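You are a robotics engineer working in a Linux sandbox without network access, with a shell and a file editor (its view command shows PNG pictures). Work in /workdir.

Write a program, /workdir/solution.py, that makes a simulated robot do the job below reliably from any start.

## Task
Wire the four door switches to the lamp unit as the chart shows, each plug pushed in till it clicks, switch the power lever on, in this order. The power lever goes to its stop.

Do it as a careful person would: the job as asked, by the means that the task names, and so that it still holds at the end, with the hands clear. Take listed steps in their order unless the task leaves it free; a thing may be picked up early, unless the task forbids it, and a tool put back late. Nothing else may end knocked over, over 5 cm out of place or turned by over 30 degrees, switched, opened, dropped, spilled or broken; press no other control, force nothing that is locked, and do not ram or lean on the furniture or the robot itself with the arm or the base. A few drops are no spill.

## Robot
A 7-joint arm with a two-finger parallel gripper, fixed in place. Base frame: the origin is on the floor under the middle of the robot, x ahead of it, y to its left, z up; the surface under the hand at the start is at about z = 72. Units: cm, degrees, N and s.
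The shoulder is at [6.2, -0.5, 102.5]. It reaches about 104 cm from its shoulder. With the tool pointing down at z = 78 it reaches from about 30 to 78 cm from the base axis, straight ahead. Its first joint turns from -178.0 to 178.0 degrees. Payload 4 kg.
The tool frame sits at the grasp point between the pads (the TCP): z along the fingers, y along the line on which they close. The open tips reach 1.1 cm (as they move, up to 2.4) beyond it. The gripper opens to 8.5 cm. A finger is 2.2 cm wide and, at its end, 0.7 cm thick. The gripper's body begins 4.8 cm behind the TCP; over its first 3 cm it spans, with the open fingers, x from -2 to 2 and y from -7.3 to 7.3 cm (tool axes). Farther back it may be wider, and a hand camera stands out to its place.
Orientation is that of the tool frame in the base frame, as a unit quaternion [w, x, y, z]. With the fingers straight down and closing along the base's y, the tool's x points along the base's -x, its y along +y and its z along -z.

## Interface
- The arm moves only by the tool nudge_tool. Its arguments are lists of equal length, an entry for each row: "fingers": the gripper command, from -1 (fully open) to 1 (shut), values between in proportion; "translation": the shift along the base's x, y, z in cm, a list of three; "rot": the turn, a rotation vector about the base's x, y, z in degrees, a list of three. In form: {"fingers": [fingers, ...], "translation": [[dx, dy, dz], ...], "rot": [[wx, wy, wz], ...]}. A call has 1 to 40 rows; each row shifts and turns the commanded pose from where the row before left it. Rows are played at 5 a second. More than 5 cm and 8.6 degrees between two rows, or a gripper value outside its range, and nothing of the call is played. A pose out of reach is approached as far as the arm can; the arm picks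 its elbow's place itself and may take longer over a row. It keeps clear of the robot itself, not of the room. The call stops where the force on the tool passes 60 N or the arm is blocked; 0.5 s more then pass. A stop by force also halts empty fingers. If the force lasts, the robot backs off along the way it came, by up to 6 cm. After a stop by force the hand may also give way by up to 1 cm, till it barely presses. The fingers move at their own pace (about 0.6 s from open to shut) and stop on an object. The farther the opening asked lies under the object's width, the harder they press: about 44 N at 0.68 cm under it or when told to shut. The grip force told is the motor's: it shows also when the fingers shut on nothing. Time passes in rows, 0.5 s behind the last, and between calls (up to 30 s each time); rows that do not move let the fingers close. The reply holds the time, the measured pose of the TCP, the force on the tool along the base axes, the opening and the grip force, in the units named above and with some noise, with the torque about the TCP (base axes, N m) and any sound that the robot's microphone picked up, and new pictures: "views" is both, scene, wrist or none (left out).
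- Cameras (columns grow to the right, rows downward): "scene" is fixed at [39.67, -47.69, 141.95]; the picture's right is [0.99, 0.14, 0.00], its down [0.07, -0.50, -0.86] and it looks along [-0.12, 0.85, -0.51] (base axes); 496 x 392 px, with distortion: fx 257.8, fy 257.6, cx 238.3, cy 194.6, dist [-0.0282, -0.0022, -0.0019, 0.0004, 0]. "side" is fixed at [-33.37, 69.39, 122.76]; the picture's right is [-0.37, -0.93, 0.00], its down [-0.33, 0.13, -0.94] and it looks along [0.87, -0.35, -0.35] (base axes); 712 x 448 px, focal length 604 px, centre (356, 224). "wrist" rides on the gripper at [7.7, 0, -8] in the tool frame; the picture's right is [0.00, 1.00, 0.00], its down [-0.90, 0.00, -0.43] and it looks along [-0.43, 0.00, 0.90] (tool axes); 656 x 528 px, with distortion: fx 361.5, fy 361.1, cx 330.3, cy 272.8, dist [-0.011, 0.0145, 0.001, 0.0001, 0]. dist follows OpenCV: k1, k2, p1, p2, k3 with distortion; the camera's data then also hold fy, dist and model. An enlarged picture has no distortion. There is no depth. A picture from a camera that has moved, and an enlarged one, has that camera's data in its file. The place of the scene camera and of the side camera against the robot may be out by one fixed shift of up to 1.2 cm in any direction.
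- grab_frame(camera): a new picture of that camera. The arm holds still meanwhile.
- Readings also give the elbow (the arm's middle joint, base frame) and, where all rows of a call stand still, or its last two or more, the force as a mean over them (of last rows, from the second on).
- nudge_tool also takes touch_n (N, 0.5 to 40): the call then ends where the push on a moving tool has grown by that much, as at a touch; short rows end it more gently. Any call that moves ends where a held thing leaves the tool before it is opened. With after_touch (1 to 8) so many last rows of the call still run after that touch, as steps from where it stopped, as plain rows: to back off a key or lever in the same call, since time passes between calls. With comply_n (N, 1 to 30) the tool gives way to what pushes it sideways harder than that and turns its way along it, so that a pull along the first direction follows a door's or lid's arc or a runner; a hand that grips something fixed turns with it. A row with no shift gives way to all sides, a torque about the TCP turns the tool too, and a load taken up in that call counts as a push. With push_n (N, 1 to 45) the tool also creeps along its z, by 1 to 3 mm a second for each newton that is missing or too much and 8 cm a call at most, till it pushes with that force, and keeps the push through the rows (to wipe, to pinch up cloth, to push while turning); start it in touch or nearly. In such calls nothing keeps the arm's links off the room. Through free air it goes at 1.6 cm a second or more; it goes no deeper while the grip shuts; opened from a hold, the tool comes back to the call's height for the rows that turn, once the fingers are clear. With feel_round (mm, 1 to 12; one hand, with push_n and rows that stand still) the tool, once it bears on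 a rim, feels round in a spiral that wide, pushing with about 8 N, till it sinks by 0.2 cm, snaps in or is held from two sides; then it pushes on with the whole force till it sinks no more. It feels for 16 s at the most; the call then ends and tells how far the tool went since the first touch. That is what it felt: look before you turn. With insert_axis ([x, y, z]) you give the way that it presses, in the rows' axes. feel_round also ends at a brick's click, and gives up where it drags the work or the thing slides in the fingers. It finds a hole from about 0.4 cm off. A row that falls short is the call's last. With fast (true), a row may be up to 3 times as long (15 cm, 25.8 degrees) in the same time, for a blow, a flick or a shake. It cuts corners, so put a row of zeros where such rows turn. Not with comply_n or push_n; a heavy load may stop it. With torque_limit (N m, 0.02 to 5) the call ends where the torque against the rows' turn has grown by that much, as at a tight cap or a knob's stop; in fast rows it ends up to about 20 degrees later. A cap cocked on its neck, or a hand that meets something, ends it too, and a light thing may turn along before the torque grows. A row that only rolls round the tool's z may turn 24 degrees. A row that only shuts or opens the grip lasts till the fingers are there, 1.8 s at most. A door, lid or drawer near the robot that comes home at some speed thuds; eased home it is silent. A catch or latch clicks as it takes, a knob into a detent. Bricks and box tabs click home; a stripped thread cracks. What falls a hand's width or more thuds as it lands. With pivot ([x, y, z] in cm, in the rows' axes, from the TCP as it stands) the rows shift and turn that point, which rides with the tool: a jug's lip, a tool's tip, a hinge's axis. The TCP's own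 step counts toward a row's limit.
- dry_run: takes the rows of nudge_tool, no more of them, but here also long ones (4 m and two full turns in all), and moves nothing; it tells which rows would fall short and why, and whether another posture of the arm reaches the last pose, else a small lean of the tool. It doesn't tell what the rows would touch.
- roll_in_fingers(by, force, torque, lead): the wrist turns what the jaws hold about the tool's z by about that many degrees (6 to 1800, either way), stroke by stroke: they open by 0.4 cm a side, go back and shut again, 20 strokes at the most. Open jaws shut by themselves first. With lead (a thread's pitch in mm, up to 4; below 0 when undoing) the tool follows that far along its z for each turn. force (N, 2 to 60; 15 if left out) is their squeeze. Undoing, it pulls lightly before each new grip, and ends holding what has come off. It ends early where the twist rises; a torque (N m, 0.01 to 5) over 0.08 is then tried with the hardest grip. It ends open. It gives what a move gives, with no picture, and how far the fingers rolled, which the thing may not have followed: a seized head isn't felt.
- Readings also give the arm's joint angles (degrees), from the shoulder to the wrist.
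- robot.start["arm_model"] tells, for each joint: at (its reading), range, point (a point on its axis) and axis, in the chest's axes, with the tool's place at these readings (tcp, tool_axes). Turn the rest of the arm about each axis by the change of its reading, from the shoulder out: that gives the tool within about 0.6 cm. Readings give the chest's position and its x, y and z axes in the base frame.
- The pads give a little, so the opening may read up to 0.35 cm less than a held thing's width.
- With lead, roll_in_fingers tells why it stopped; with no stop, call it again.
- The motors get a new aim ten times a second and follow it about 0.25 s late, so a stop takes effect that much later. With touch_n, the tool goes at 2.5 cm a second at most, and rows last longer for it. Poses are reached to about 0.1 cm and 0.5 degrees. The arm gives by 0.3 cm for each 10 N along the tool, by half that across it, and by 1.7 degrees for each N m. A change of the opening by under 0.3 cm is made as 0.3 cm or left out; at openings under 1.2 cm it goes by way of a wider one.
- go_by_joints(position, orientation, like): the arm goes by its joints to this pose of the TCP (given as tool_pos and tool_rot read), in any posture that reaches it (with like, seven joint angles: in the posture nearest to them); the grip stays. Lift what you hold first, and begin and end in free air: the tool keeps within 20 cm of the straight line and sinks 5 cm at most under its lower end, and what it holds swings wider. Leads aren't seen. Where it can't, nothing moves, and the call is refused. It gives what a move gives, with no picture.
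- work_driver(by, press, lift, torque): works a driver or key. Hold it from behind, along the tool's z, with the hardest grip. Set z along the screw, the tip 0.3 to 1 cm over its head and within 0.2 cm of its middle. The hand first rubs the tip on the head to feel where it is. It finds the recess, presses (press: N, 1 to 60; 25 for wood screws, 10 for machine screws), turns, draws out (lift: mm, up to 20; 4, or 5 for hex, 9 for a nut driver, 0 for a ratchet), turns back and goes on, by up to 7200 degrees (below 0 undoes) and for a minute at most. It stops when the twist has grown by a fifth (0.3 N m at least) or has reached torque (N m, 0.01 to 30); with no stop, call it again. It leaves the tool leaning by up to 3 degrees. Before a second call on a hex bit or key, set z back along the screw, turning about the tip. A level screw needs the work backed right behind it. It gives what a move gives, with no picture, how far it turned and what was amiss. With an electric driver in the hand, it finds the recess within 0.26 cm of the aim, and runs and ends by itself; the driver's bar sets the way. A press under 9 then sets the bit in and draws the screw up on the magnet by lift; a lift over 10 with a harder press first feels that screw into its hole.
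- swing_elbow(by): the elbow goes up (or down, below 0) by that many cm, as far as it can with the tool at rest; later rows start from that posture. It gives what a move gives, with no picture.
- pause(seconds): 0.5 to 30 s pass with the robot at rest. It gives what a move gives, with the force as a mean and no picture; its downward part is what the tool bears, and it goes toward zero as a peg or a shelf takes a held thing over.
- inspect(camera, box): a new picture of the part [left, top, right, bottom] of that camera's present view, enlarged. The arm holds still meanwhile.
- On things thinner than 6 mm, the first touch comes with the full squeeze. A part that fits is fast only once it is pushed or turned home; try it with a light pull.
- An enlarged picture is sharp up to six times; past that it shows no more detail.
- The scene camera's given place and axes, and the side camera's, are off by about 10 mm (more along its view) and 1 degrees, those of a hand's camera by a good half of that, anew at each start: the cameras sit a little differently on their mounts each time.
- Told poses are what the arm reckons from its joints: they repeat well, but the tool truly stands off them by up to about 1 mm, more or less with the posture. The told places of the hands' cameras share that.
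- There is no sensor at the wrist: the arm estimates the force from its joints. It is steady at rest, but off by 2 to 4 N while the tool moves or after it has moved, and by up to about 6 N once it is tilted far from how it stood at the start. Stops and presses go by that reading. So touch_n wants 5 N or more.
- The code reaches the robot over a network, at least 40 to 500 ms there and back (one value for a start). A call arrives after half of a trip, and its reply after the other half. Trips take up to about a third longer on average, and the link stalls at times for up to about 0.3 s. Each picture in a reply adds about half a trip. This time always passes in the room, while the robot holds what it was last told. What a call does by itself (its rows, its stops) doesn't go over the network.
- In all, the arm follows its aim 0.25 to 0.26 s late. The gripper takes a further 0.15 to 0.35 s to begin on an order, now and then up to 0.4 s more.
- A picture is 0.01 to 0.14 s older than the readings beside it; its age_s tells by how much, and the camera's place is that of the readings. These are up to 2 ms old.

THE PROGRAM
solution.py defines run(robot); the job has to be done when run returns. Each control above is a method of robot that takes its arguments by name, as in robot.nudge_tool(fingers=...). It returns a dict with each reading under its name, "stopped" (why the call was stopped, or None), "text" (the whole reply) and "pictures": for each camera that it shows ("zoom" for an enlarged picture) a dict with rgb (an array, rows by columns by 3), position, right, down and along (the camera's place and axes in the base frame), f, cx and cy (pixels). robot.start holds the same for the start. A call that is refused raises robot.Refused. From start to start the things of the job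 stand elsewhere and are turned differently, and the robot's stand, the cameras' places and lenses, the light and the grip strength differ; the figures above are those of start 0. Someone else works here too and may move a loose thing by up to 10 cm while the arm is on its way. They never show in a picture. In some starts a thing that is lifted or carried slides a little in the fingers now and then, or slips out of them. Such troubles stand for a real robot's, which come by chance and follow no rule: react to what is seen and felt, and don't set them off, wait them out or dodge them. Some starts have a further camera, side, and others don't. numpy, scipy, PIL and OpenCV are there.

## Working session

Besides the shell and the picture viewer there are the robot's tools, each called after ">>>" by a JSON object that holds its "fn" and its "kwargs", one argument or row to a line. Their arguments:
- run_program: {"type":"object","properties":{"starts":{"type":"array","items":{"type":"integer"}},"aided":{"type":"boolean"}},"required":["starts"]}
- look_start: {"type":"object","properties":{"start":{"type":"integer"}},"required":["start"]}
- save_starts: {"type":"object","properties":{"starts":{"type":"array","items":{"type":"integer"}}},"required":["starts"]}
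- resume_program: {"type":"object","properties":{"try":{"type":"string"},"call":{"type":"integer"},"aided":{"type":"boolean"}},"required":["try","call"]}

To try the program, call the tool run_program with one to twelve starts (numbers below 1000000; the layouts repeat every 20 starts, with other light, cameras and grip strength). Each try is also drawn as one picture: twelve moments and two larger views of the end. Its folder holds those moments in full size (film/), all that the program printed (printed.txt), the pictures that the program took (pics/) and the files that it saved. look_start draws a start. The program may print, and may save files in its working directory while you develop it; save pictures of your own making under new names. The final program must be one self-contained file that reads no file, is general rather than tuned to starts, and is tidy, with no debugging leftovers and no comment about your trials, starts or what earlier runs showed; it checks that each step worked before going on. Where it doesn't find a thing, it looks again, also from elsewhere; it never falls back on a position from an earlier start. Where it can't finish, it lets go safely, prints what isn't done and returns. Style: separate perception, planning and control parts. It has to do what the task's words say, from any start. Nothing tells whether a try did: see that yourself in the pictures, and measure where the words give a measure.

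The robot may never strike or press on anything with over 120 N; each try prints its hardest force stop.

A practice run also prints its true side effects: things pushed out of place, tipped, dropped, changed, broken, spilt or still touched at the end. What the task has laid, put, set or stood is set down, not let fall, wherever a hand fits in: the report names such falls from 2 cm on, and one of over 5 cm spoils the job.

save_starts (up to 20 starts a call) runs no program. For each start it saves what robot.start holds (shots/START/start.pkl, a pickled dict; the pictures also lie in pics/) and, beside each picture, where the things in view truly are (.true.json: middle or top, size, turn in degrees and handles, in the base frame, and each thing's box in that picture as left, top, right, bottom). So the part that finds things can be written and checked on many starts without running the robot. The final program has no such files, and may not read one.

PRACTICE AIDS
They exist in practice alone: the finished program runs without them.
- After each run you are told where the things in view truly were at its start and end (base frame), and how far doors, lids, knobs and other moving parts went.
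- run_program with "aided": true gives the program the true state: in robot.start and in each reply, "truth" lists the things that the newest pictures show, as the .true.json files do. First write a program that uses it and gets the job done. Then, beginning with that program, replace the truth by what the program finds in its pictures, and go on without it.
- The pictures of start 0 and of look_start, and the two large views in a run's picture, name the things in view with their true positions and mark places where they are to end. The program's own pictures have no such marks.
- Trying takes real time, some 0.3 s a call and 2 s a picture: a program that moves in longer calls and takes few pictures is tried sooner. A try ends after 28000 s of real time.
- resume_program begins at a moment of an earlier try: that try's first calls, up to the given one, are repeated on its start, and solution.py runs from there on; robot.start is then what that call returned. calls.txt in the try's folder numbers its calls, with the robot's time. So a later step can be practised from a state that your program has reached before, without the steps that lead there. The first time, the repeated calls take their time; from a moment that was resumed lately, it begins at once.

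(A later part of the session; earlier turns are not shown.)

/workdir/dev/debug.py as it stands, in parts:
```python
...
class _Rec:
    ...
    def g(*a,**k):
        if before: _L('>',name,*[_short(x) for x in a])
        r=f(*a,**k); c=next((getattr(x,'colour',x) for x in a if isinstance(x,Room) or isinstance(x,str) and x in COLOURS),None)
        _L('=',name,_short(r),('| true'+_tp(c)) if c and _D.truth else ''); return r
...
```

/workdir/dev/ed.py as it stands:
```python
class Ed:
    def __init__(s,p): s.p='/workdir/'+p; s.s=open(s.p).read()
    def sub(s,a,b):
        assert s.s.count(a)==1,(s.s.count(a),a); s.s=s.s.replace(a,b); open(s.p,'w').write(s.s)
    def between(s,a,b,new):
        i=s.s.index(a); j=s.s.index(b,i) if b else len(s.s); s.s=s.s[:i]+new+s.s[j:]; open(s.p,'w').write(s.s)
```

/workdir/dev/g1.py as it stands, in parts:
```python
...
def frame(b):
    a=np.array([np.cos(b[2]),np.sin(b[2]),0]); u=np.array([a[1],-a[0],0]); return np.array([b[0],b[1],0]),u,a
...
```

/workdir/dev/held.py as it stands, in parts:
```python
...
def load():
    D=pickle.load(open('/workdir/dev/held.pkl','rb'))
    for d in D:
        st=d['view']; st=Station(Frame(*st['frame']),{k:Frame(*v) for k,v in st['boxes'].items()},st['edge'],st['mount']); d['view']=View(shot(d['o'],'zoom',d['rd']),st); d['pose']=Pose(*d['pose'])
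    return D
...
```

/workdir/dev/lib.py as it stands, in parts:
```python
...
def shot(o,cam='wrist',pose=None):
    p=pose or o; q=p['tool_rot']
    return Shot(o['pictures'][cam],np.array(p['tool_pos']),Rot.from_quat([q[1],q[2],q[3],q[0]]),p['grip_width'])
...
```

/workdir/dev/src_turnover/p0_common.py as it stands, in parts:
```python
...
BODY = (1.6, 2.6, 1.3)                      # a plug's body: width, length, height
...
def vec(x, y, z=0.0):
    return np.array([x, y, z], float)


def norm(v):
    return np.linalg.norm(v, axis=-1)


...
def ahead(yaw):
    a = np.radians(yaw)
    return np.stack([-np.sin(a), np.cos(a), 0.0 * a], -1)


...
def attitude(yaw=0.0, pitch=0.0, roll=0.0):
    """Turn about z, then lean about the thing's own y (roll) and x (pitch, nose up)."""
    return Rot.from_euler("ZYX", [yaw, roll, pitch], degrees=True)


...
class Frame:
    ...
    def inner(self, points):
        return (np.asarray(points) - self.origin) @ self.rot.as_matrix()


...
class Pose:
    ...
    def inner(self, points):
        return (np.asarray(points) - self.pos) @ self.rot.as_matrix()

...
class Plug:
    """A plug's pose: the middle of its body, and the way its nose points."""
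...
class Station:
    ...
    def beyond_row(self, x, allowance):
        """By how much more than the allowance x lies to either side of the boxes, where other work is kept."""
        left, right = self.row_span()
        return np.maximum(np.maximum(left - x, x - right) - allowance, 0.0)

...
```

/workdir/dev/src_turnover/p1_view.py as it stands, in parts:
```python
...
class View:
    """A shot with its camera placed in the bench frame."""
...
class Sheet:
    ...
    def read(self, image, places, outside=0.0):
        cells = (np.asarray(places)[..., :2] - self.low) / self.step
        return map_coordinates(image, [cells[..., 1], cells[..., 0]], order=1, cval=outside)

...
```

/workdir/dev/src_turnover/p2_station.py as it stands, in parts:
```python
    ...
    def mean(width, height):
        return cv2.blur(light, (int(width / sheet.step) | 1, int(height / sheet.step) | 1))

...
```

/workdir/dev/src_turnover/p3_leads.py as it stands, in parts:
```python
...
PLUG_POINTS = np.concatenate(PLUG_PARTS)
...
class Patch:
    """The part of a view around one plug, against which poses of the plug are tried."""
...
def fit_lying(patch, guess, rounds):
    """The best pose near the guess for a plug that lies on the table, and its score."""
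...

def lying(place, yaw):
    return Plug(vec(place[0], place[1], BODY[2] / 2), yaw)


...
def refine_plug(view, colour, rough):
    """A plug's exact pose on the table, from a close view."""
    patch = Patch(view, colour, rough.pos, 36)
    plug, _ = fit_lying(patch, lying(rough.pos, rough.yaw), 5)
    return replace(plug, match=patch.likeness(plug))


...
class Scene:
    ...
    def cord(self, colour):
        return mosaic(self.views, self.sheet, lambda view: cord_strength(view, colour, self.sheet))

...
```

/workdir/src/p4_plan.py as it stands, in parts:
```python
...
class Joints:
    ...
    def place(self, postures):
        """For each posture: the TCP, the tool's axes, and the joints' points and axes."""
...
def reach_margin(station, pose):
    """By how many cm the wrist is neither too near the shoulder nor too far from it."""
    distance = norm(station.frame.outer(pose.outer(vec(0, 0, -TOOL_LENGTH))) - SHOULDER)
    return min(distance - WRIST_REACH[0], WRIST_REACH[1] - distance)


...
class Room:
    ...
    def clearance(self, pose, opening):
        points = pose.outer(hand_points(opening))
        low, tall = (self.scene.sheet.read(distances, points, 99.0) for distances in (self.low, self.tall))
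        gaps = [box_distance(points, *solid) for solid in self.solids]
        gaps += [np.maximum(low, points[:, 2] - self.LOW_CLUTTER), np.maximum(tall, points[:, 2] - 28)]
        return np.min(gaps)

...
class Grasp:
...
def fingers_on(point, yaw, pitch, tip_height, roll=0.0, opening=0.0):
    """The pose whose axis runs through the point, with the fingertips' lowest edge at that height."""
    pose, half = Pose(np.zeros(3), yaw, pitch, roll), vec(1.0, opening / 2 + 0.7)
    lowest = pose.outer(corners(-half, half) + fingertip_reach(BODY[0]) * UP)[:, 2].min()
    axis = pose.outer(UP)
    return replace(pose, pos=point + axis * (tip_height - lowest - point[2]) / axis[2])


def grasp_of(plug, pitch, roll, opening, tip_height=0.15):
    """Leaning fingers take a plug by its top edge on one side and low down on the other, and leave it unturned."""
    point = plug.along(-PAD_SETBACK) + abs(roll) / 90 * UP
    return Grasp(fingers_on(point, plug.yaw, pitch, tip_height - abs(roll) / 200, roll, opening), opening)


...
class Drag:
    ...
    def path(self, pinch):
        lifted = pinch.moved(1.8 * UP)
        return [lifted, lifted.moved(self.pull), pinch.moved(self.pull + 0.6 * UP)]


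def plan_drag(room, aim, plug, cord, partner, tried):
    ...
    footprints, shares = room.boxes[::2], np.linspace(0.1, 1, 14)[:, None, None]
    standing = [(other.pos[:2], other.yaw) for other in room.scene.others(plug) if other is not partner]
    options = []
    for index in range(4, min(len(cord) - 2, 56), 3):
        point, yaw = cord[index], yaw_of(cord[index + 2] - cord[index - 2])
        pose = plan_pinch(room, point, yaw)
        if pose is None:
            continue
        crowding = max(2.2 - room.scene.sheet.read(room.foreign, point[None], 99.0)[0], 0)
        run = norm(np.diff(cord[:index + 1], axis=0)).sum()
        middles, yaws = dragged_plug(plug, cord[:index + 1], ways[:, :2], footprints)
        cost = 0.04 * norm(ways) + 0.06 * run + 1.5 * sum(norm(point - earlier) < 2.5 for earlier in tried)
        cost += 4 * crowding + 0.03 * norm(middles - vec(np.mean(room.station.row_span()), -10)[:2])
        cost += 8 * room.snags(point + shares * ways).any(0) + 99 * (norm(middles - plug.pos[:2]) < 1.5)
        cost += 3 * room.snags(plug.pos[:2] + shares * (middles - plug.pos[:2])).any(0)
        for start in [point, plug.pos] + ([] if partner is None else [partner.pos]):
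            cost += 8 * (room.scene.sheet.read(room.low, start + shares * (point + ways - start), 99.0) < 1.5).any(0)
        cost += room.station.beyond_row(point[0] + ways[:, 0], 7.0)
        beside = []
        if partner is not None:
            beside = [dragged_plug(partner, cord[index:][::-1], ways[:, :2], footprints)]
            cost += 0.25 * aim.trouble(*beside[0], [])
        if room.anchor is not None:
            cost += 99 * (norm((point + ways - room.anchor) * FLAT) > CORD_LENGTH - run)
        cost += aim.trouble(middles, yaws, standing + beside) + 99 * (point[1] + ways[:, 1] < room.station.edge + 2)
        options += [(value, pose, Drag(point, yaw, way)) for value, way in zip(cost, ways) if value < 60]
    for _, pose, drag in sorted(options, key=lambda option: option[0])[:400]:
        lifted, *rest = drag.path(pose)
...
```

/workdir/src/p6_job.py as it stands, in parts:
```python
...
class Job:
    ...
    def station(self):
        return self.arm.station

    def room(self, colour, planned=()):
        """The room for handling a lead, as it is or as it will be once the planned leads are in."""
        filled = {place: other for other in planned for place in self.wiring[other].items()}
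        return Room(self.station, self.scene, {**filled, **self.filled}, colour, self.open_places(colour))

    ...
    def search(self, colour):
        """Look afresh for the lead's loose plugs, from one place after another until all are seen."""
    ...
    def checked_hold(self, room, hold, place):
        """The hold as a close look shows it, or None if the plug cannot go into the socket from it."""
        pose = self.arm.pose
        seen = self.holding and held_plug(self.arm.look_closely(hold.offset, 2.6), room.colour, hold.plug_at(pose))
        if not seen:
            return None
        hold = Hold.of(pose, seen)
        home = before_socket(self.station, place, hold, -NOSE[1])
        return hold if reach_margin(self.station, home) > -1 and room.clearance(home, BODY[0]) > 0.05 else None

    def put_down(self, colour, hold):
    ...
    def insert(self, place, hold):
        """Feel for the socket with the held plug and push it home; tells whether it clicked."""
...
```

```bash
cd /workdir && cat > dev/sl.sh <<'EOF'
#!/bin/bash
# sl.sh RUN A B
sed -n "/^ \+$2 /,/^ \+$3 /p" /workdir/runs/$1/log.txt | sed 's/ q[-0-9 ]*/ /; s/  */ /g; s/stopped in row \([0-9]*\): the force on the tool changed.*/TOUCH\1/' | grep -v "^= plan_grasp\|^= seated" | cut -c1-${4:-170}
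EOF
chmod +x dev/sl.sh; dev/sl.sh 035_start60 41 49; echo; dev/sl.sh 035_start64 189 192; echo;  dev/sl.sh 035_start65 61 64; echo; dev/sl.sh 035_start65 181 196; cat dev/pics.py
```

```text
 41 t119.0 nudge1 [12.35 4.08 22.63] y-0 p-0.0 r0 F[-1 0 -1] w8.51 g0 {'views': 'wrist'} 
> move_aside red red Plug([-23.38 -3.42 0.65] y76 p0.0 r0 m0.98) Grasp(Pose([-22.69 -4.16 3.01] y76 p10 r-14) o2.3)
 42 t123.8 nudge12 [-22.74 -4.12 15.05] y76 p9.8 r-14 F[1 1 0] w2.36 g0 
 43 t124.7 nudge1 [-22.73 -4.11 15.06] y76 p9.8 r-14 F[1 1 0] w2.36 g0 {'views': 'wrist'} 
= refine_plug Plug([-23.34 -3.57 0.65] y75 p0.0 r0 m0.97) | true r[-23.48 -4.45 0.46] 97/90h1.3 r[-23.34 -2.75 0.46] 97/90h1.3
= between_fingers False | true r[-23.48 -4.45 0.46] 97/90h1.3 r[-23.34 -2.75 0.46] 97/90h1.3
 44 t126.4 nudge3 [-22.59 -4.38 8.94] y75 p10.1 r-14 F[0 1 0] w2.36 g0 
 45 t128.9 nudge5 [-22.7 -4.27 4.59] y75 p10.1 r-14 F[ 0 0 -1] w2.36 g0 {'touch_n': 12} 
 46 t131.0 nudge7 [-22.71 -4.29 3.9 ] y75 p10.0 r-14 F[-1 -1 0] w2.36 g0 {'touch_n': 7} ['TOUCH6
= lower_onto 0.89 
 47 t132.3 nudge3 [-22.72 -4.28 3.91] y75 p10.1 r-14 F[-1 -1 0] w2.36 g0 
 48 t134.2 nudge6 [-22.63 -4.34 15.03] y75 p10.1 r-14 F[ 0 0 -1] w2.36 g0 
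= pick None | true r[-23.48 -4.45 0.46] 97/90h1.3 r[-23.34 -2.75 0.46] 97/90h1.3
= move_aside None | true r[-23.48 -4.45 0.46] 97/90h1.3 r[-23.34 -2.75 0.46] 97/90h1.3
 49 t135.7 nudge1 [-22.65 -4.31 14.98] y75 p10.1 r-14 F[ 1 0 -1] w2.36 g0 

 189 t738.0 nudge1 [-35.43 0.31 21.21] y-0 p9.8 r-0 F[-1 -1 1] w8.52 g0 {'views': 'wrist'} 
= search [Plug([ 8.7 -10.2 0.65] y-100 p0.0 r0 m0.56)] | true y[-15.96 -1.29 4.14] -0/90h1.4 y[ 8.46 -10.44 1.24] -92/55h3.2
> plug_in yellow Plug([ 8.7 -10.2 0.65] y-100 p0.0 r0 m0.56) Grasp(Pose([ 7.9 -10.06 2.71] y-100 p10 r0) o3.0) [lamp, 2] 
 190 t743.9 nudge15 [ 7.96 -10.01 15.01] y-100 p9.9 r0 F[-2 0 0] w2.96 g0 
 191 t745.0 nudge1 [ 7.92 -10.01 15.01] y-100 p10.0 r0 F[-2 0 0] w2.96 g0 {'views': 'wrist'} 
= refine_plug Plug([ 8.76 -10.65 0.65] y-86 p0.0 r0 m0.32) | true y[-15.96 -1.29 4.14] -0/90h1.4 y[ 8.46 -10.44 1.24] -92/55h3.2
= pick None | true y[-15.96 -1.29 4.14] -0/90h1.4 y[ 8.46 -10.44 1.24] -92/55h3.2
= plug_in False | true y[-15.96 -1.29 4.14] -0/90h1.4 y[ 8.46 -10.44 1.24] -92/55h3.2
 192 t750.0 nudge16 [-10.98 -10.85 23.52] y-0 p-9.9 r-0 F[-1 0 1] w8.52 g0 

 61 t181.6 nudge1 [ 4.41 -10.78 23.47] y0 p-9.7 r-0 F[-1 2 1] w8.53 g0 {'views': 'wrist'} 
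= search [Plug([ 2.85 -10.29 0.65] y-100 p0.0 r0 m0.94)] | true r[-24.04 -1.28 4.13] 0/90h1.4 r[ 2.6 -10.55 1.23] -94/55h3.2
> plug_in red Plug([ 2.85 -10.29 0.65] y-100 p0.0 r0 m0.94) Grasp(Pose([ 2.05 -10.15 2.71] y-100 p10 r0) o3.0) [lamp, 3] 
 62 t186.2 nudge16 [ 2.08 -10.16 15.11] y-100 p9.6 r0 F[-1 1 2] w2.96 g0 
 63 t187.0 nudge1 [ 2.08 -10.16 15.13] y-100 p9.6 r0 F[-1 1 2] w2.96 g0 {'views': 'wrist'} 
= refine_plug Plug([ 2.96 -10.61 0.65] y-88 p0.0 r0 m0.37) | true r[-24.04 -1.28 4.13] 0/90h1.4 r[ 2.6 -10.55 1.23] -94/55h3.2
= pick None | true r[-24.04 -1.28 4.13] 0/90h1.4 r[ 2.6 -10.55 1.23] -94/55h3.2
= plug_in False | true r[-24.04 -1.28 4.13] 0/90h1.4 r[ 2.6 -10.55 1.23] -94/55h3.2
 64 t191.2 nudge16 [ 4.43 -10.73 23.54] y0 p-9.5 r-0 F[-2 2 1] w8.53 g0 

 181 t555.4 nudge1 [-35.37 0.33 21.1 ] y-0 p10.2 r0 F[0 1 0] w8.53 g0 {'views': 'wrist'} 
= search [Plug([-31.5 2.01 0.65] y8 p0.0 r0 m0.96), Plug([-32.7 0.36 0.65] y8 p0.0 r0 m0.95)] | true y[-32.84 0.27 0.53] 11/90h1.3 y[-31.52 2.04 0.53] 9/90h1.3
 182 t558.9 nudge4 [-30.44 -8.75 23.57] y-0 p-10.0 r-0 F[-1 2 1] w8.53 g0 
 183 t559.7 nudge1 [-30.45 -8.73 23.54] y-0 p-10.0 r-0 F[-1 2 1] w8.53 g0 {'views': 'wrist'} 
= plan_drag Drag([-31.08 -3.59 0. ] y169 by [-0. -6. 0.]) | true y[-32.84 0.27 0.53] 11/90h1.3 y[-31.52 2.04 0.53] 9/90h1.3
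> drag yellow Drag([-31.08 -3.59 0. ] y169 by [-0. -6. 0.])
 184 t564.8 nudge4 [-31.1 -3.64 15. ] y-11 p7.8 r0 F[-2 1 0] w1.68 g0 
 185 t565.6 nudge1 [-31.1 -3.63 15.01] y-11 p7.8 r0 F[-2 1 0] w1.68 g0 {'views': 'wrist'} 
= locate_cord [[-31.08 -3.59 0. ], 171.75] | true y[-32.84 0.27 0.53] 11/90h1.3 y[-31.52 2.04 0.53] 9/90h1.3
= between_fingers False | true y[-32.84 0.27 0.53] 11/90h1.3 y[-31.52 2.04 0.53] 9/90h1.3
 186 t566.5 nudge1 [-31. -3.55 14.96] y-8 p8.2 r0 F[0 1 2] w1.68 g0 
 187 t567.7 nudge3 [-31.15 -3.61 8.38] y-8 p8.2 r0 F[ 0 0 -1] w1.68 g0 
 188 t570.1 nudge5 [-31.03 -3.57 3.86] y-8 p7.7 r-0 F[-2 0 1] w1.68 g0 {'touch_n': 12} 
 189 t572.1 nudge7 [-31.18 -3.64 2.73] y-8 p7.9 r0 F[-1 -1 6] w1.71 g0 {'touch_n': 7} 
= lower_onto 0.39 
 190 t572.9 nudge1 [-31.18 -3.64 2.73] y-8 p7.8 r0 F[-1 -1 5] w1.68 g0 
 191 t574.9 nudge3 [-31.4 -3.64 2.74] y-8 p8.1 r0 F[-2 0 5] w0.0 g20 
 192 t576.9 nudge3 [-31.4 -3.64 2.79] y-8 p8.0 r1 F[1 0 1] w1.68 g0 
 193 t578.8 nudge7 [-31.12 -3.67 14.72] y-8 p8.2 r0 F[-1 0 0] w1.68 g0 
= drag None | true y[-33.05 0.41 0.53] 5/90h1.3 y[-31.48 2.11 0.53] 6/90h1.3
 194 t580.3 nudge4 [-27.36 -10.85 23.46] y-0 p-10.0 r0 F[0 1 2] w8.53 g0 
 195 t581.1 nudge1 [-27.38 -10.84 23.43] y-0 p-10.0 r-0 F[-1 1 2] w8.53 g0 {'views': 'wrist'} 
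= search [Plug([-32.85 0.36 0.65] y4 p0.0 r0 m0.92), Plug([-31.35 2.01 0.65] y4 p0.0 r0 m0.75)] | true y[-33.05 0.41 0.53] 5/90h1.3 y[-31.48 2.11 0.53] 6/90h1.3
 196 t583.9 nudge3 [-32.29 -10.46 23.52] y0 p-10.1 r-0 F[-1 1 1] w8.53 g0 
import pickle,cv2,numpy as np,sys
run=sys.argv[1]; ns=[int(a) for a in sys.argv[2:]]; ims=[]
for n in ns:
    o=pickle.load(open(f'/workdir/runs/{run}/c{n:03d}.pkl','rb'))[0]; p=o['pictures']; im=cv2.resize((p.get('wrist') or p.get('zoom'))['rgb'][...,::-1].copy(),(492,396),interpolation=cv2.INTER_AREA)
    cv2.putText(im,str(n),(5,20),0,.7,(0,0,255),2); ims.append(im)
k=3 if len(ims)>4 else 2
while len(ims)%k: ims.append(ims[0]*0)
cv2.imwrite('/tmp/a.png',np.vstack([np.hstack(ims[i:i+k]) for i in range(0,len(ims),k)]))
```

```bash
cd /workdir && python3 dev/pics.py 035_start65 61 63 185 181 && cp /tmp/a.png /tmp/b.png && python3 dev/pics.py 035_start60 43 61 76 94 && python3 -c "
import cv2,numpy as np
cv2.imwrite('/tmp/a.png',np.hstack([cv2.imread('/tmp/b.png'),cv2.imread('/tmp/a.png')]))"
```

```text
(no output)
```

View /tmp/a.png

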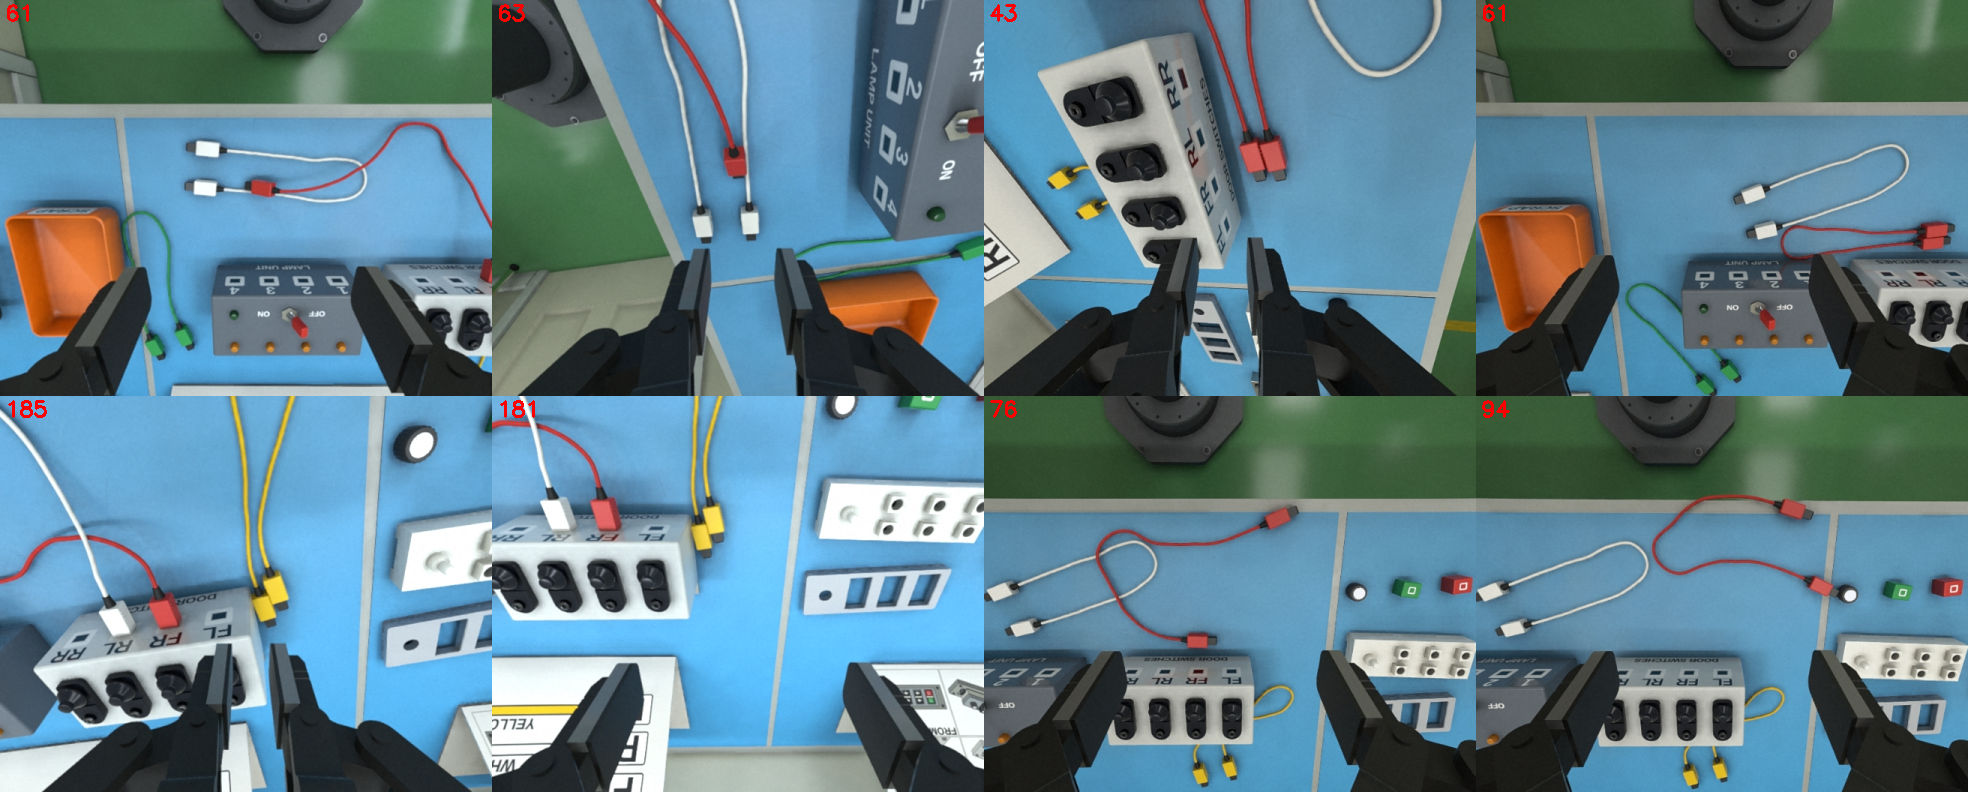

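```bash
cd /workdir && cat > dev/slides.py <<'EOF'
import sys,re,numpy as np
for run in sys.argv[1:]:
    out=[];a=None
    for l in open(f'/workdir/runs/{run}/log.txt'):
        m=re.match(r"= (pick|checked_hold) Hold\(\[(.*?)\] p(\S+) r(\S+)\)",l)
        if 'left the' in l: out.append('LEFT@'+l.split()[0])
        if not m: continue
        v=np.r_[np.array(m[2].split(),float)[[0,2]],float(m[3])]
        if m[1]=='pick': a=v
        elif a is not None: d=v-a; out.append(f'{d[0]:+.1f}{d[1]:+.1f}/{d[2]:.0f}'); a=None
    print(run[4:],' '.join(out))
EOF
python3 dev/slides.py $(cd runs; ls -d 02[5-8]_* 033_* 035_*) | cut -c1-220; grep -l "left the" runs/*/log.txt
```

```text
start44 +0.1+0.1/-1 +0.1+0.1/-1
start44 +0.1+0.0/-1
start41 -0.1+0.1/-0 -0.2+0.1/-0 +0.0-0.1/0 -0.0-0.0/-0 -0.1+0.2/-4 +0.0-0.1/-0 -0.0-0.0/-0 -0.1+0.2/-10
start43 +0.1-0.0/0 +0.0-0.0/0 -0.0-0.0/-0 +0.1-0.1/-0 -0.0-0.0/-0 +0.0-0.0/-0 +0.0-0.0/0 -0.0-0.1/0
start45 -0.0+0.0/0 -0.1+0.1/-1 +0.1-0.1/0 -0.0-0.0/0 -0.0+0.0/0 +0.0-0.1/1
start46 +0.0+0.0/-0 +0.1-0.2/-0 -0.1+0.0/0 -0.0-0.1/0 -0.0+0.0/0 -0.1+0.0/0 -0.0+0.0/0 -0.0+0.0/0
start47 -0.0+0.0/0 -0.0-0.0/1 -0.0+0.0/0 +0.0+0.0/0 +0.0-0.1/0 -0.1+0.1/-1 +0.0-0.1/-0
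start48 -0.1+0.1/-3 -0.1+0.0/0 +0.1-0.0/5 +0.0-0.2/5 -0.1-0.0/0 +0.1-0.2/1 LEFT@195 +0.3-0.3/6 -0.0-0.2/0 +0.0-0.1/-0
start49 -0.0+0.0/-1 LEFT@66 +0.1-0.0/0 +0.1-0.7/20 +0.0-0.1/1 -0.1-0.1/0 -0.2+0.0/-1 -0.2-0.3/-1
start50 -0.1-0.0/-0 -0.2+0.0/0 +0.0-0.1/-0 -0.0-0.0/-0 -0.0-0.0/0 -0.1-0.0/0 -0.0-0.1/0 -0.1-0.0/0
start51 +0.0-0.0/0 -0.0+0.0/-0
start52 +0.0-0.0/-0 -0.1+0.1/-0 -0.1+0.1/0 -0.1+0.1/-0 -0.1+0.0/-0 -0.1+0.1/-0 +0.0-0.1/0 -0.0-0.1/-0
start53 
start54 
start67 -0.0-0.0/0 -0.0-0.1/0 -0.0-0.0/0 +0.0-0.0/0 +0.1-0.1/0 LEFT@145 -0.0+0.0/0 -0.0+0.0/-0 +0.0-0.1/-0 LEFT@320 -0.4+0.1/-2 -0.1-0.1/1 -0.1-0.1/-0 +0.0-0.1/0
start69 +0.1-0.0/-0 +0.0+0.0/0 -0.0-0.1/-2 +0.0-0.0/-1 -0.0-0.1/-1 +0.1-0.0/0 +0.0-0.1/-0 -0.0-0.0/-1
start71 -0.1+0.0/-1 -0.0+0.0/0 -0.0+0.0/-1 +0.1-0.3/12 -0.1-0.1/0 -0.1+0.0/1 -0.1+0.1/-2 +0.0-0.2/10
start903 -0.0+0.0/1 +0.0-0.0/0 -0.0-0.0/-4 +0.1-0.0/0 -0.1+0.0/-3 +0.1-0.2/8 -0.1+0.0/0 +0.0-0.1/0
start60 -0.1+0.0/0 -0.2+0.0/1 -0.1+0.0/0 -0.2+0.1/-0 -0.1+0.0/0 -0.1-0.0/-0 -0.0+0.0/0 -0.0-0.0/-0
start62 +0.0-0.1/1 +0.0-0.1/1 -0.0-0.1/-0 +0.0-0.1/1 -0.0-0.1/-3 +0.0+0.0/1 +0.0-0.1/0 -0.1-0.1/0
start64 -0.1+0.1/-4 -0.5-0.1/7 -0.1+0.1/-4 -0.2+0.1/-1 -0.1+0.1/-3 -0.1+0.0/-1 -0.0+0.1/0 -0.1+0.1/-3
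start65 +0.0-0.0/0 -0.1+0.0/0 -0.0-0.1/0 -0.0-0.0/0 -0.0-0.1/1 -0.0-0.0/0 -0.1+0.0/0 -0.0-0.1/4
start73 -0.1+0.2/-4 +0.0-0.0/0 -0.1+0.1/-3 +0.1-0.1/-0 +0.1-0.1/1 -0.0-0.0/-1 +0.0-0.1/0 -0.1-0.0/0
start75 -0.0+0.0/-1 +0.2-0.3/16 -0.0-0.0/-1 +0.0-0.0/0 +0.0+0.0/-0 -0.1+0.1/-0 +0.0+0.0/-0 -0.0-0.0/-0
runs/028_start48/log.txt
runs/028_start49/log.txt
runs/033_start67/log.txt
```

```bash
cd /workdir && python3 - <<'EOF'
import sys; sys.path.insert(0,'dev')
from ed import Ed
e=Ed('src/p3_leads.py')
e.sub('''def lying(place, yaw):
    return Plug(vec(place[0], place[1], BODY[2] / 2), yaw)
''','''def lying(place, yaw, pitch=0.0):
    """A plug on the table. With a pitch below zero its cord holds its tail up, and it leans on its nose."""
    height = -(PLUG_POINTS @ attitude(0.0, pitch).as_matrix()[2]).min()
    return Plug(vec(place[0], place[1], height), yaw, pitch)
''')
e.sub('''    plug, _ = fit_lying(patch, lying(rough.pos, rough.yaw), 5)
''','''    fits = [fit_lying(patch, lying(rough.pos, rough.yaw, pitch), 5) for pitch in (0, -15, -25, -35)]
    plug, _ = max(fits, key=lambda fit: fit[1] - 0.3 * (fit[0].pitch < 0))
''')
EOF
dev/build.sh; cat dev/lib.py | head -40; cat > dev/tilt.py <<'EOF'
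from replay import *
from multiprocessing import Pool
def job(run):
    out=[];n=0
    for l in open(f'/workdir/runs/{run}/log.txt'):
        m=re.match(r"  (\d+) t",l)
        if m: n=int(m[1])
        m=re.match(r"> (?:plug_in|move_aside|lay_out_anew)\s+(\w+) .*?Plug\(\[(.*?)\] y(\S+)",l)
        if m: c=m[1]; rough=lying(np.array(m[2].split(),float),float(m[3]))
        if l.startswith('= refine_plug'):
            st=station(run,n); o=pickle.load(open(f'/workdir/runs/{run}/c{n:03d}.pkl','rb'))[0]; v=View(shot(o),st)
            T=[t for t in o['truth'] if t['name']==c+' plug']
            if not T: continue
            t=min(T,key=lambda t:norm(st.frame.inner(t['centre'])-rough.pos)); h=t['foot_top_z'][1]-t['foot_top_z'][0]
            patch=Patch(v,c,rough.pos,36); fits=[fit_lying(patch,lying(rough.pos,rough.yaw,p),5) for p in (0,-15,-25,-35)]
            s=np.array([f[1] for f in fits]); p=refine_plug(v,c,rough)
            if h>1.45 or s[1:].max()>s[0]: out.append(f"{run[9:]}:{n} {c[0]} tilt{t['tilt']} h{h:.1f} {s[0]:.1f} {(s[1:]-s[0]).round(2)} -> p{p.pitch} m{p.match:.2f}")
            else: out.append(None)
    return out
with Pool(2) as p:
    R=sum(p.map(job,sys.argv[1:]),[]); print(len(R),'cases'); print('\n'.join(r for r in R if r))
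EOF
cd dev; python3 tilt.py $(cd ../runs; ls -d 033_* 035_*)
```

```text
2140 solution.py
import glob,pickle,sys,types,numpy as np
np.set_printoptions(suppress=True,precision=2,linewidth=200)
S=types.ModuleType('S'); sys.modules['S']=S
for f in sorted(glob.glob('/workdir/src/p*.py')): exec(compile(open(f).read(),f,'exec'),S.__dict__)
globals().update({k:v for k,v in S.__dict__.items() if not k.startswith('__')})
def shot(o,cam='wrist',pose=None):
    p=pose or o; q=p['tool_rot']
    return Shot(o['pictures'][cam],np.array(p['tool_pos']),Rot.from_quat([q[1],q[2],q[3],q[0]]),p['grip_width'])
def O(run,n): return pickle.load(open(f'/workdir/runs/{run}/o{n:02d}.pkl','rb'))
OLD=(21,22,23,24,25,26,27,28,29,33,39)
def tplugs(T,st,c=None):
    out=[]
    for t in T:
        if t['name'].endswith('plug') and (c is None or t['name'].startswith(c)):
            yaw=wrap(t['yaw']-st.frame.yaw); p=st.frame.inner(t['centre'])-0.6*ahead(yaw); out.append((t['name'].split()[0],p,yaw,t))
    return out
def overlay(view,colour,plug,per=36):
    P=Patch(view,colour,plug.pos,per); z=P.zoom
    sh=np.float32([[z,0,-z*P.corner[0]],[0,z,-z*P.corner[1]]]); im=cv2.warpAffine(view.rgb[...,::-1],sh,(P.side,P.side)).copy()
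    L=P.drawn(plug); e=(cv2.dilate(L,np.ones((2,2),np.uint8))!=cv2.erode(L,np.ones((2,2),np.uint8))); o=im.copy(); o[e]=(255,0,255)
    m=np.dstack([P.black,P.tinted,1-P.visible])*255
    return np.hstack([o,m.astype(np.uint8)])
def topview(sc,extra=None,scale=1):
    sh=sc.sheet; im=np.dstack([mosaic(sc.views,sh,lambda v:v.sample(v.rgb[...,c].astype(np.float32),sh.points+.3*UP)) for c in (2,1,0)]).astype(np.uint8).copy()
    e=cv2.morphologyEx((sc.clutter>.5).astype(np.uint8),cv2.MORPH_GRADIENT,np.ones((2,2),np.uint8))>0; im[e]=(255,0,255)
    im=cv2.resize(im,None,fx=scale,fy=scale)
    px=lambda p:((np.asarray(p)[...,:2]-sh.low)/sh.step*scale).round().astype(np.int32)
    for c,ps in sc.plugs.items():
        for p in ps: cv2.arrowedLine(im,tuple(map(int,px(p.along(-1.3)))),tuple(map(int,px(p.along(4.)))),(0,0,0),1,tipLength=.3)
    for pts,col in extra or []: cv2.polylines(im,[px(pts)],False,col,1)
    return im[::-1].copy()
111 cases
67:178 y tilt90 h1.6 3.4 [-1.07 -1.71 -2.57] -> p0 m0.79
67:193 y tilt90 h1.6 3.8 [-1.27 -1.93 -2.74] -> p0 m0.81
67:209 y tilt90 h1.9 4.5 [-1.13 -1.83 -2.6 ] -> p0 m0.93
67:227 y tilt90 h1.7 3.7 [-1.18 -1.77 -2.6 ] -> p0 m0.82
67:245 y tilt90 h1.7 3.8 [-1.1  -1.67 -2.69] -> p0 m0.82
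67:300 y tilt90 h1.7 3.7 [-1.11 -1.77 -2.66] -> p0 m0.81
67:315 y tilt90 h1.7 4.0 [-1.32 -2.53 -2.45] -> p0 m0.85
67:329 y tilt74 h2.3 3.7 [ 0.52 -0.2   0.17] -> p-15 m0.78
67:355 y tilt67 h2.7 3.2 [0.94 1.01 0.56] -> p-25 m0.89
67:361 y tilt67 h2.7 3.4 [0.98 0.96 0.34] -> p-15 m0.90
67:434 y tilt90 h2.0 5.6 [-1.29 -1.82 -2.99] -> p0 m0.97
67:483 y tilt69 h3.2 3.1 [ 0.66  0.41 -0.16] -> p-15 m0.84
67:501 y tilt90 h2.0 5.3 [-1.28 -2.21 -2.78] -> p0 m0.96
67:511 y tilt90 h2.0 5.3 [-1.25 -2.22 -2.78] -> p0 m0.97
67:539 y tilt83 h2.5 5.2 [-0.75 -1.76 -2.72] -> p0 m0.96
67:549 y tilt83 h2.4 5.1 [-0.81 -1.73 -2.72] -> p0 m0.96
71:165 r tilt78 h2.0 5.1 [-0.13 -1.38 -2.77] -> p0 m0.97
71:254 g tilt79 h2.0 5.3 [-0.1  -1.38 -2.88] -> p0 m0.98
903:179 y tilt82 h1.8 5.1 [-0.56 -1.97 -3.13] -> p0 m0.94
64:94 w tilt76 h2.2 4.9 [ 0.72 -0.51 -1.55] -> p-15 m0.97
64:191 y tilt55 h3.2 1.5 [0.41 1.26 1.68] -> p-35 m0.73
64:205 y tilt55 h3.2 1.6 [0.4  1.22 1.64] -> p-35 m0.71
65:63 r tilt55 h3.2 1.8 [0.51 1.43 1.95] -> p-35 m0.94
65:67 r tilt55 h3.2 1.7 [0.52 1.44 1.98] -> p-35 m0.94
65:291 g tilt84 h1.7 5.7 [-0.74 -2.14 -3.27] -> p0 m0.99
75:62 w tilt74 h2.3 4.7 [ 0.94 -0.12 -1.28] -> p-15 m0.98
75:98 r tilt90 h1.6 3.7 [-1.16 -1.82 -2.61] -> p0 m0.81
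75:114 r tilt90 h1.6 3.4 [-0.91 -1.44 -2.48] -> p0 m0.80
75:127 r tilt90 h1.6 3.7 [-1.19 -1.82 -2.62] -> p0 m0.81
```

```bash
cd /workdir && python3 - <<'EOF'
import sys; sys.path.insert(0,'dev')
from ed import Ed
e=Ed('src/p3_leads.py')
e.sub('''for pitch in (0, -15, -25, -35)]
    plug, _ = max(fits, key=lambda fit: fit[1] - 0.3 * (fit[0].pitch < 0))
''','''for pitch in (0, -12, -22, -32, -42)]
    plug, _ = max(fits, key=lambda fit: fit[1])
''')
e=Ed('src/p4_plan.py')
e.sub('''    return Grasp(fingers_on(point, plug.yaw, pitch, tip_height - abs(roll) / 200, roll, opening), opening)
''','''    tip_height += plug.pos[2] - BODY[2] / 2 - abs(roll) / 200
    return Grasp(fingers_on(point, plug.yaw, pitch + 0.7 * plug.pitch, tip_height, roll, opening), opening)
''')
e.sub('''        crowding = max(2.2 - room.scene.sheet.read(room.foreign, point[None], 99.0)[0], 0)
''','''        other_leg = norm(cord[np.abs(np.arange(len(cord)) - index) > 10] - point).min(initial=99.0)
        crowding = max(2.2 - min(room.scene.sheet.read(room.foreign, point[None], 99.0)[0], other_leg + 0.6), 0)
''')
e.sub('''        beside = []
''','''        for pushed in [plug] + ([] if partner is None else [partner]):      # a stiff cord can push a plug along
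            x, y, _ = (pushed.pos + ways).T
            astray = np.maximum(room.station.edge + 3 - y, 0) + room.station.beyond_row(x, 8.0)
            cost += 2 * astray * (ways @ ahead(pushed.yaw) > 0)
        beside = []
''')
e=Ed('src/p6_job.py')
e.sub('''        return hold if reach_margin(self.station, home) > -1 and room.clearance(home, BODY[0]) > 0.05 else None
''','''        fits = reach_margin(self.station, home) > -1 and room.clearance(home, BODY[0]) > 0.05
        return hold if fits and abs(hold.roll) < 15 else None       # one held by its edges would be pushed out
''')
EOF
dev/build.sh; python3 dev/summ.py 035_start62 | grep "^182" | sed 's/row_/r/g' | cut -c1-900; dev/sl.sh 035_start62 115 125;  dev/sl.sh 033_start69 156 178 | grep -v nudge1\ 
```

```text
2147 solution.py
182 t599 [([18.4 14.2] y-12 m0.9), ([22.9 13.2] y-16 m0.9)] roll-8 plan_grasp:NO@182 ! DRY r10_(r10:_the_arm_would_meet_the_robot's_body; J@185 ! DRY r10_(r10:_the_arm_would_meet_the_robot's_body; J@186 ! DRY r10_(r10:_the_arm_would_meet_the_robot's_body; J@187 L([-33. -11.] t0) green INlamp1 ! TOP r27 g:29/11 g:1/84 heldp0.0r4 OK
 115 t380.2 nudge11 [-23.92 -4.34 6.08] y-0 p9.8 r0 F[ 0 2 -1] w1.59 g27 {'touch_n': 14} 
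 116 t381.1 nudge1 [-24.04 -3.9 6.12] y-0 p9.7 r0 F[ 1 1 -2] w1.59 g27 
 117 t382.0 nudge1 [-24.03 -3.92 6.11] y-0 p9.8 r0 F[ 1 1 -1] w1.59 g27 
 118 t382.9 nudge1 [-23.92 -3.83 6.13] y0 p9.5 r1 F[ 1 1 -1] w1.59 g27 
 119 t385.8 nudge19 [-24. -3.37 6.13] y0 p8.9 r1 F[1 1 0] w1.59 g27 {'touch_n': 11} ['TOUCH11
 120 t387.3 nudge4 [-23.96 -3.99 6.13] y0 p9.6 r1 F[ 1 3 -1] w1.59 g27 
 121 t388.2 nudge1 [-23.97 -3.86 6.35] y-0 p9.8 r0 F[1 3 0] w1.59 g27 
 122 t392.0 nudge19 [-24. -2.71 6.37] y-0 p9.3 r1 F[1 1 0] w1.59 g27 {'touch_n': 11} ['TOUCH16
 123 t398.1 nudge27 [-23.98 -1.33 6.24] y-0 p6.1 r1 F[ 1 -3 1] w1.59 g27 {'touch_n': 32} ['heard: snap', 'TOUCH27
= push True 
= insert True 
 124 t400.2 nudge3 [-23.97 -1.34 6.24] y0 p6.1 r1 F[ 0 1 -2] w2.81 g0 
 125 t402.1 nudge5 [-24.03 -1.23 14.98] y0 p6.2 r1 F[1 1 0] w2.81 g0 
 156 inspect 
= held_plug Plug([-1.84 -8.5 8.22] y-0 p0.0 r1 m0.00) | true g[-27.63 -11.29 0.47] 72/90h1.3 g[-2.01 -8.44 8.07] -1/90h1.3
= checked_hold Hold([-0.38 -0. 2.05] p9.9 r-2) | true g[-27.63 -11.29 0.47] 72/90h1.3 g[-2.01 -8.44 8.07] -1/90h1.3
 157 t596.9 nudge11 [-2.09 -4.25 6.17] y0 p10.0 r-1 F[-1 0 2] w1.59 g26 {'touch_n': 14} 
 161 t602.3 nudge19 [-2.14 -3.03 6.19] y0 p9.6 r-2 F[ 0 -2 3] w1.59 g26 {'touch_n': 11} ['TOUCH12
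 162 t603.8 nudge5 [-2.06 -3.91 6.1 ] y-0 p9.6 r-1 F[0 0 1] w1.59 g25 
 164 t607.1 nudge19 [-2.04 -3.24 6.43] y0 p9.7 r-2 F[-1 0 0] w1.59 g26 {'touch_n': 11} ['TOUCH10
 165 t608.4 nudge4 [-2.02 -3.83 6.47] y0 p10.2 r-2 F[-1 1 0] w1.59 g27 
 169 t613.4 nudge19 [-1.83 -3.23 5.93] y0 p9.6 r-2 F[ 0 -1 1] w1.59 g25 {'touch_n': 11} ['TOUCH11
 170 t614.7 nudge4 [-1.85 -3.84 6.09] y0 p9.6 r-2 F[-1 1 2] w1.59 g26 
 174 t619.6 nudge19 [-2.28 -3.19 6.08] y0 p9.1 r-2 F[-1 -1 1] w1.59 g26 {'touch_n': 11} ['TOUCH10
 175 t621.0 nudge4 [-2.35 -3.85 6.1 ] y-0 p9.5 r-2 F[-1 1 1] w1.59 g26 
= insert False 
> carry [Pose([-2.05 -4.22 6.15] y0 p10 r-2), Pose([-2.05 -4.22 10.17] y0 p10 r-2), Pose([-1.94 -9.22 10.17] y-0 p10 r-0), Pose([-2. -9.29 10.06] y0 p10 r0)]
 176 t625.5 nudge8 [-1.97 -9.31 10.02] y0 p9.8 r0 F[-1 0 1] w1.59 g26 {'touch_n': 14} 
= carry True 
 177 inspect 
= held_plug Plug([-1.87 -8.6 8.08] y0 p0.4 r1 m0.00) | true g[-27.56 -11.36 0.47] 65/90h1.3 g[-2. -8.54 7.87] -0/90h1.3
= checked_hold Hold([-0.37 -0. 2.03] p9.4 r-1) | true g[-27.56 -11.36 0.47] 65/90h1.3 g[-2. -8.54 7.87] -0/90h1.3
 178 t631.9 nudge11 [-2.04 -4.21 6.09] y0 p9.8 r-1 F[0 0 1] w1.59 g26 {'touch_n': 14} 
```

```bash
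cd /workdir && cat > dev/pushes.py <<'EOF'
import sys,re,numpy as np
for run in sys.argv[1:]:
    out=[]
    for l in open(f'/workdir/runs/{run}/log.txt'):
        m=re.match(r"= checked_hold Hold\(\[(.*?)\] p(\S+) r(\S+)\)",l)
        if m: o=np.array(m[1].split(),float); p=np.radians(float(m[2])); home=-1.3-(-o[0]*np.cos(p)+o[2]*np.sin(p))
        m=re.match(r"  (\d+) t\S+ nudge\d+ \[(.*?)\] y\S+ p(\S+) .* g(\d+) .*'touch_n': (11|32)",l)
        if m:
            y=float(m[2].split()[1]); g=m[4]; r=re.search(r'in row (\d+)',l)
            if m[5]=='11': out.append(f'{y-home:.1f}'+('S' if 'snap' in l else ''))
            else: out[-1]+=f">{y-home:.1f}{'' if 'snap' in l else 'X'}"
    print(run[9:],'g'+g,' '.join(out))
EOF
python3 dev/pushes.py $(cd runs; ls -d 026_* 027_* 028_start{48,49,50,52} 033_* 035_* 2>/dev/null) | cut -c1-220
```

```text
44 g44 -0.6>-0.1
41 g38 -0.4>0.1 -0.4>0.1 -0.6>-0.0 -0.5>0.1 -0.4>0.1 -0.5>0.0 -0.4>0.1 -0.4>0.2
43 g22 -1.0 -0.5>0.6 -0.5>0.7 -1.1 -1.2 -1.1 -1.2 -0.5>0.8 -0.6>0.7 -0.5>0.9 -0.6>0.8 -0.5>0.8 -0.6>0.7
45 g33 -0.5>0.1 -0.3>0.2 -0.4>0.0 -0.4>0.2 -0.5>0.2 -0.7>0.0
46 g42 -0.4>0.1 -0.8>-0.6X -1.2 -1.0 -1.2 -0.8>0.3 -0.4>0.2 -0.4>0.1 -0.4>0.1 -0.4>0.1 -0.4>0.1 -0.4>0.2
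48 g31 -0.4>0.2 -0.4>0.2 -0.5>0.1 -0.4>0.1 -1.0 -0.4>0.3 -0.7 -0.5>0.1 -0.9 -0.5>0.2 -0.7>0.2
49 g29 -0.5>0.8 -0.4>0.7 -0.5>0.2 -1.1 -0.9 -1.1 -1.1 -0.4>0.8 -0.4>0.9 -0.3>0.7 -0.4>0.8
50 g29 -0.4>0.2 -0.4>0.2 -0.4>0.1 -1.0 -0.8>0.2 -0.5>0.1 -0.4>0.4 -0.8>0.4 -0.4>0.3
52 g42 -0.5>0.1 -0.4>0.2 -0.8>0.2 -0.4>0.1 -0.4>-0.2X -1.1 -0.7>-0.5X -1.0 -0.5>0.1 -0.4>0.2 -0.9 -0.5>0.1 -0.9 -0.5>0.2
67 g27 -0.4>0.2 -0.4>0.2 -0.5>0.2 -0.5>0.1 -0.9 -0.4 -0.5>0.2 -0.4>0.2 -0.4>0.3 -0.1>1.2X 0.4>1.2X 0.5>1.0X 0.5>1.0X 0.4>1.4X 0.5>1.4X 0.5>1.4X 0.4>1.4X -0.7>0.2 -0.5>0.1 -0.4>0.2 -0.5>0.1 -0.4>0.2
69 g25 -0.5>0.7 -0.5>0.7 -0.5>0.8 -0.5>0.8 -0.6>0.7 -0.5>0.7 -1.0 -1.2 -1.2 -1.2 -1.1 -0.5>0.7 -0.5>0.9
71 g24 -0.4>0.3 -0.4>0.4 -0.4>0.5 -0.5>0.2 -0.4>0.2 -0.4>0.3 -0.3>0.6 -0.5>0.2
903 g25 -0.8>0.4 -0.4>0.6 -1.0 -0.4>0.3 -0.4>0.2 -0.4>0.4 -0.5>0.5 -0.4>0.9 -0.5>0.6 -0.4>0.2 -0.5>0.3
60 g37 -0.4>0.1 -0.4>0.2 -0.4>0.2 -0.3>0.2 -0.4>0.2 -0.4>0.2 -0.4>0.1 -0.5>0.1
62 g26 -0.4>0.7 -0.5>0.7 -1.2 -0.6>0.8 -0.5>0.8 -0.6>0.8 -0.4>0.7 -0.6>0.8 -0.5>0.7
64 g40 -0.3>0.3 -0.5>0.3 -0.4>0.2 -0.4>0.2 -0.4>0.2 -0.3>0.3 -1.0 -0.3>0.3 -0.5>0.2 -0.3>0.3
65 g25 -0.5>0.2 -0.5>0.2 -0.4>0.3 -0.5>0.3 -0.4>0.2 -0.5>0.2 -0.4>0.5 -0.4>0.2 -0.5>0.2
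73 g32 -0.4>0.7 -0.4>0.2 -0.5>0.4 -0.5>0.1 -0.5>0.1 -0.4>0.5 -0.5>0.1 -0.4>0.4
75 g36 -0.5>0.2 -0.4>0.1 -0.5>0.2 -0.4>0.2 -0.6>0.6 -0.4>0.2 -1.1 -0.5>0.2 -0.5>0.1
```

```bash
cd /workdir && cat > dev/aimerr.py <<'EOF'
import sys,re,numpy as np
np.set_printoptions(suppress=True,precision=2,linewidth=200)
rows=[]
P=lambda s:np.array(s.split(),float)
def truths(l): return [(P(a),float(b),float(c),float(d)) for a,b,c,d in re.findall(r" \w\[(.*?)\] (\S+)/(\d+)h(\S+)",l.split('| true')[1])] if '| true' in l else []
for run in sys.argv[1:]:
    cur=None
    for l in open(f'/workdir/runs/{run}/log.txt'):
        m=re.match(r"= held_plug Plug\(\[(.*?)\] y(\S+) p(\S+) r(\S+)",l)
        if m:
            est=P(m[1]); T=truths(l); t=min(T,key=lambda t:np.linalg.norm(t[0]-est)) if T else None
            cur=t and dict(run=run[9:],est=est,t=t,pitch=float(m[3]),yaw=float(m[2]),probes=[],n=n)
        m=re.match(r"  (\d+) t\S+ nudge\d+ \[(.*?)\] y\S+ p(\S+) ",l)
        if m:
            n=m[1]
            if cur and "'touch_n': 11" in l: cur['probes'].append(last)
            last=P(m[2])
        if cur and re.match(r"= (plug_in True|start_over)",l):
            T=truths(l); s=[t for t in T if abs(t[0][0]-cur['est'][0])<1 and abs(t[0][1]+1.2)<0.5]
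            if s:
                t=cur['t']; dy=(t[1]+90)%180-90-cur['yaw']; sock=s[0][0]; nom=round(sock[0]/2)*2
                ex=t[0][0]-cur['est'][0]-(sock[0]-nom)-np.radians(dy)*2.5; dp=(t[2]-90)*(1 if abs(t[1])<90 else -1)-cur['pitch']
                ez=t[0][2]-cur['est'][2]-(sock[2]-4.2)+np.radians(dp)*1.9
                rows.append((ex,ez,len(cur['probes'])))
                if len(cur['probes'])>1 or max(abs(ex),abs(ez))>0.2: print(cur['run'],cur['n'],f'ex{ex:+.2f} ez{ez:+.2f} dp{dp:.0f} dyaw{dy:.0f} sock',sock-[nom,-1.2,4.2],'probes',len(cur['probes']))
            cur=None
r=np.array(rows); print(len(r),r.mean(0),r.std(0))
EOF
python3 dev/aimerr.py $(cd runs; ls -d 026_* 027_* 028_start{48,49,50,52} 033_* 035_* 2>/dev/null) | cut -c1-220
```

```text
43 42 ex+0.01 ez-0.04 dp1 dyaw-1 sock [ 0.14 -0.03 -0.03] probes 2
48 169 ex-0.09 ez-0.01 dp0 dyaw2 sock [ 0.08 -0.03 -0.02] probes 2
48 232 ex+0.05 ez-0.16 dp0 dyaw0 sock [ 0.08 -0.04 -0.02] probes 2
50 109 ex-0.13 ez-0.00 dp-0 dyaw1 sock [ 0.11 -0.05 -0.06] probes 2
52 177 ex+0.09 ez-0.05 dp0 dyaw-1 sock [-0.04 -0.06 -0.03] probes 2
52 200 ex+0.22 ez-0.04 dp0 dyaw-2 sock [-0.07 -0.08 -0.03] probes 2
69 176 ex-0.04 ez-0.09 dp-0 dyaw0 sock [-0.09 -0.04 -0.13] probes 2
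903 85 ex-0.03 ez-0.15 dp-0 dyaw0 sock [ 0.01 -0.02 -0.06] probes 2
62 113 ex-0.03 ez+0.00 dp1 dyaw0 sock [-0.11 -0.07 -0.18] probes 2
64 246 ex+0.04 ez+0.11 dp-0 dyaw0 sock [ 0.04 -0.09 -0.06] probes 2
75 263 ex+0.09 ez-0.02 dp0 dyaw-1 sock [ 0.03  0.01 -0.05] probes 2
143 [ 0.01 -0.01  1.08] [0.06 0.05 0.27]
```

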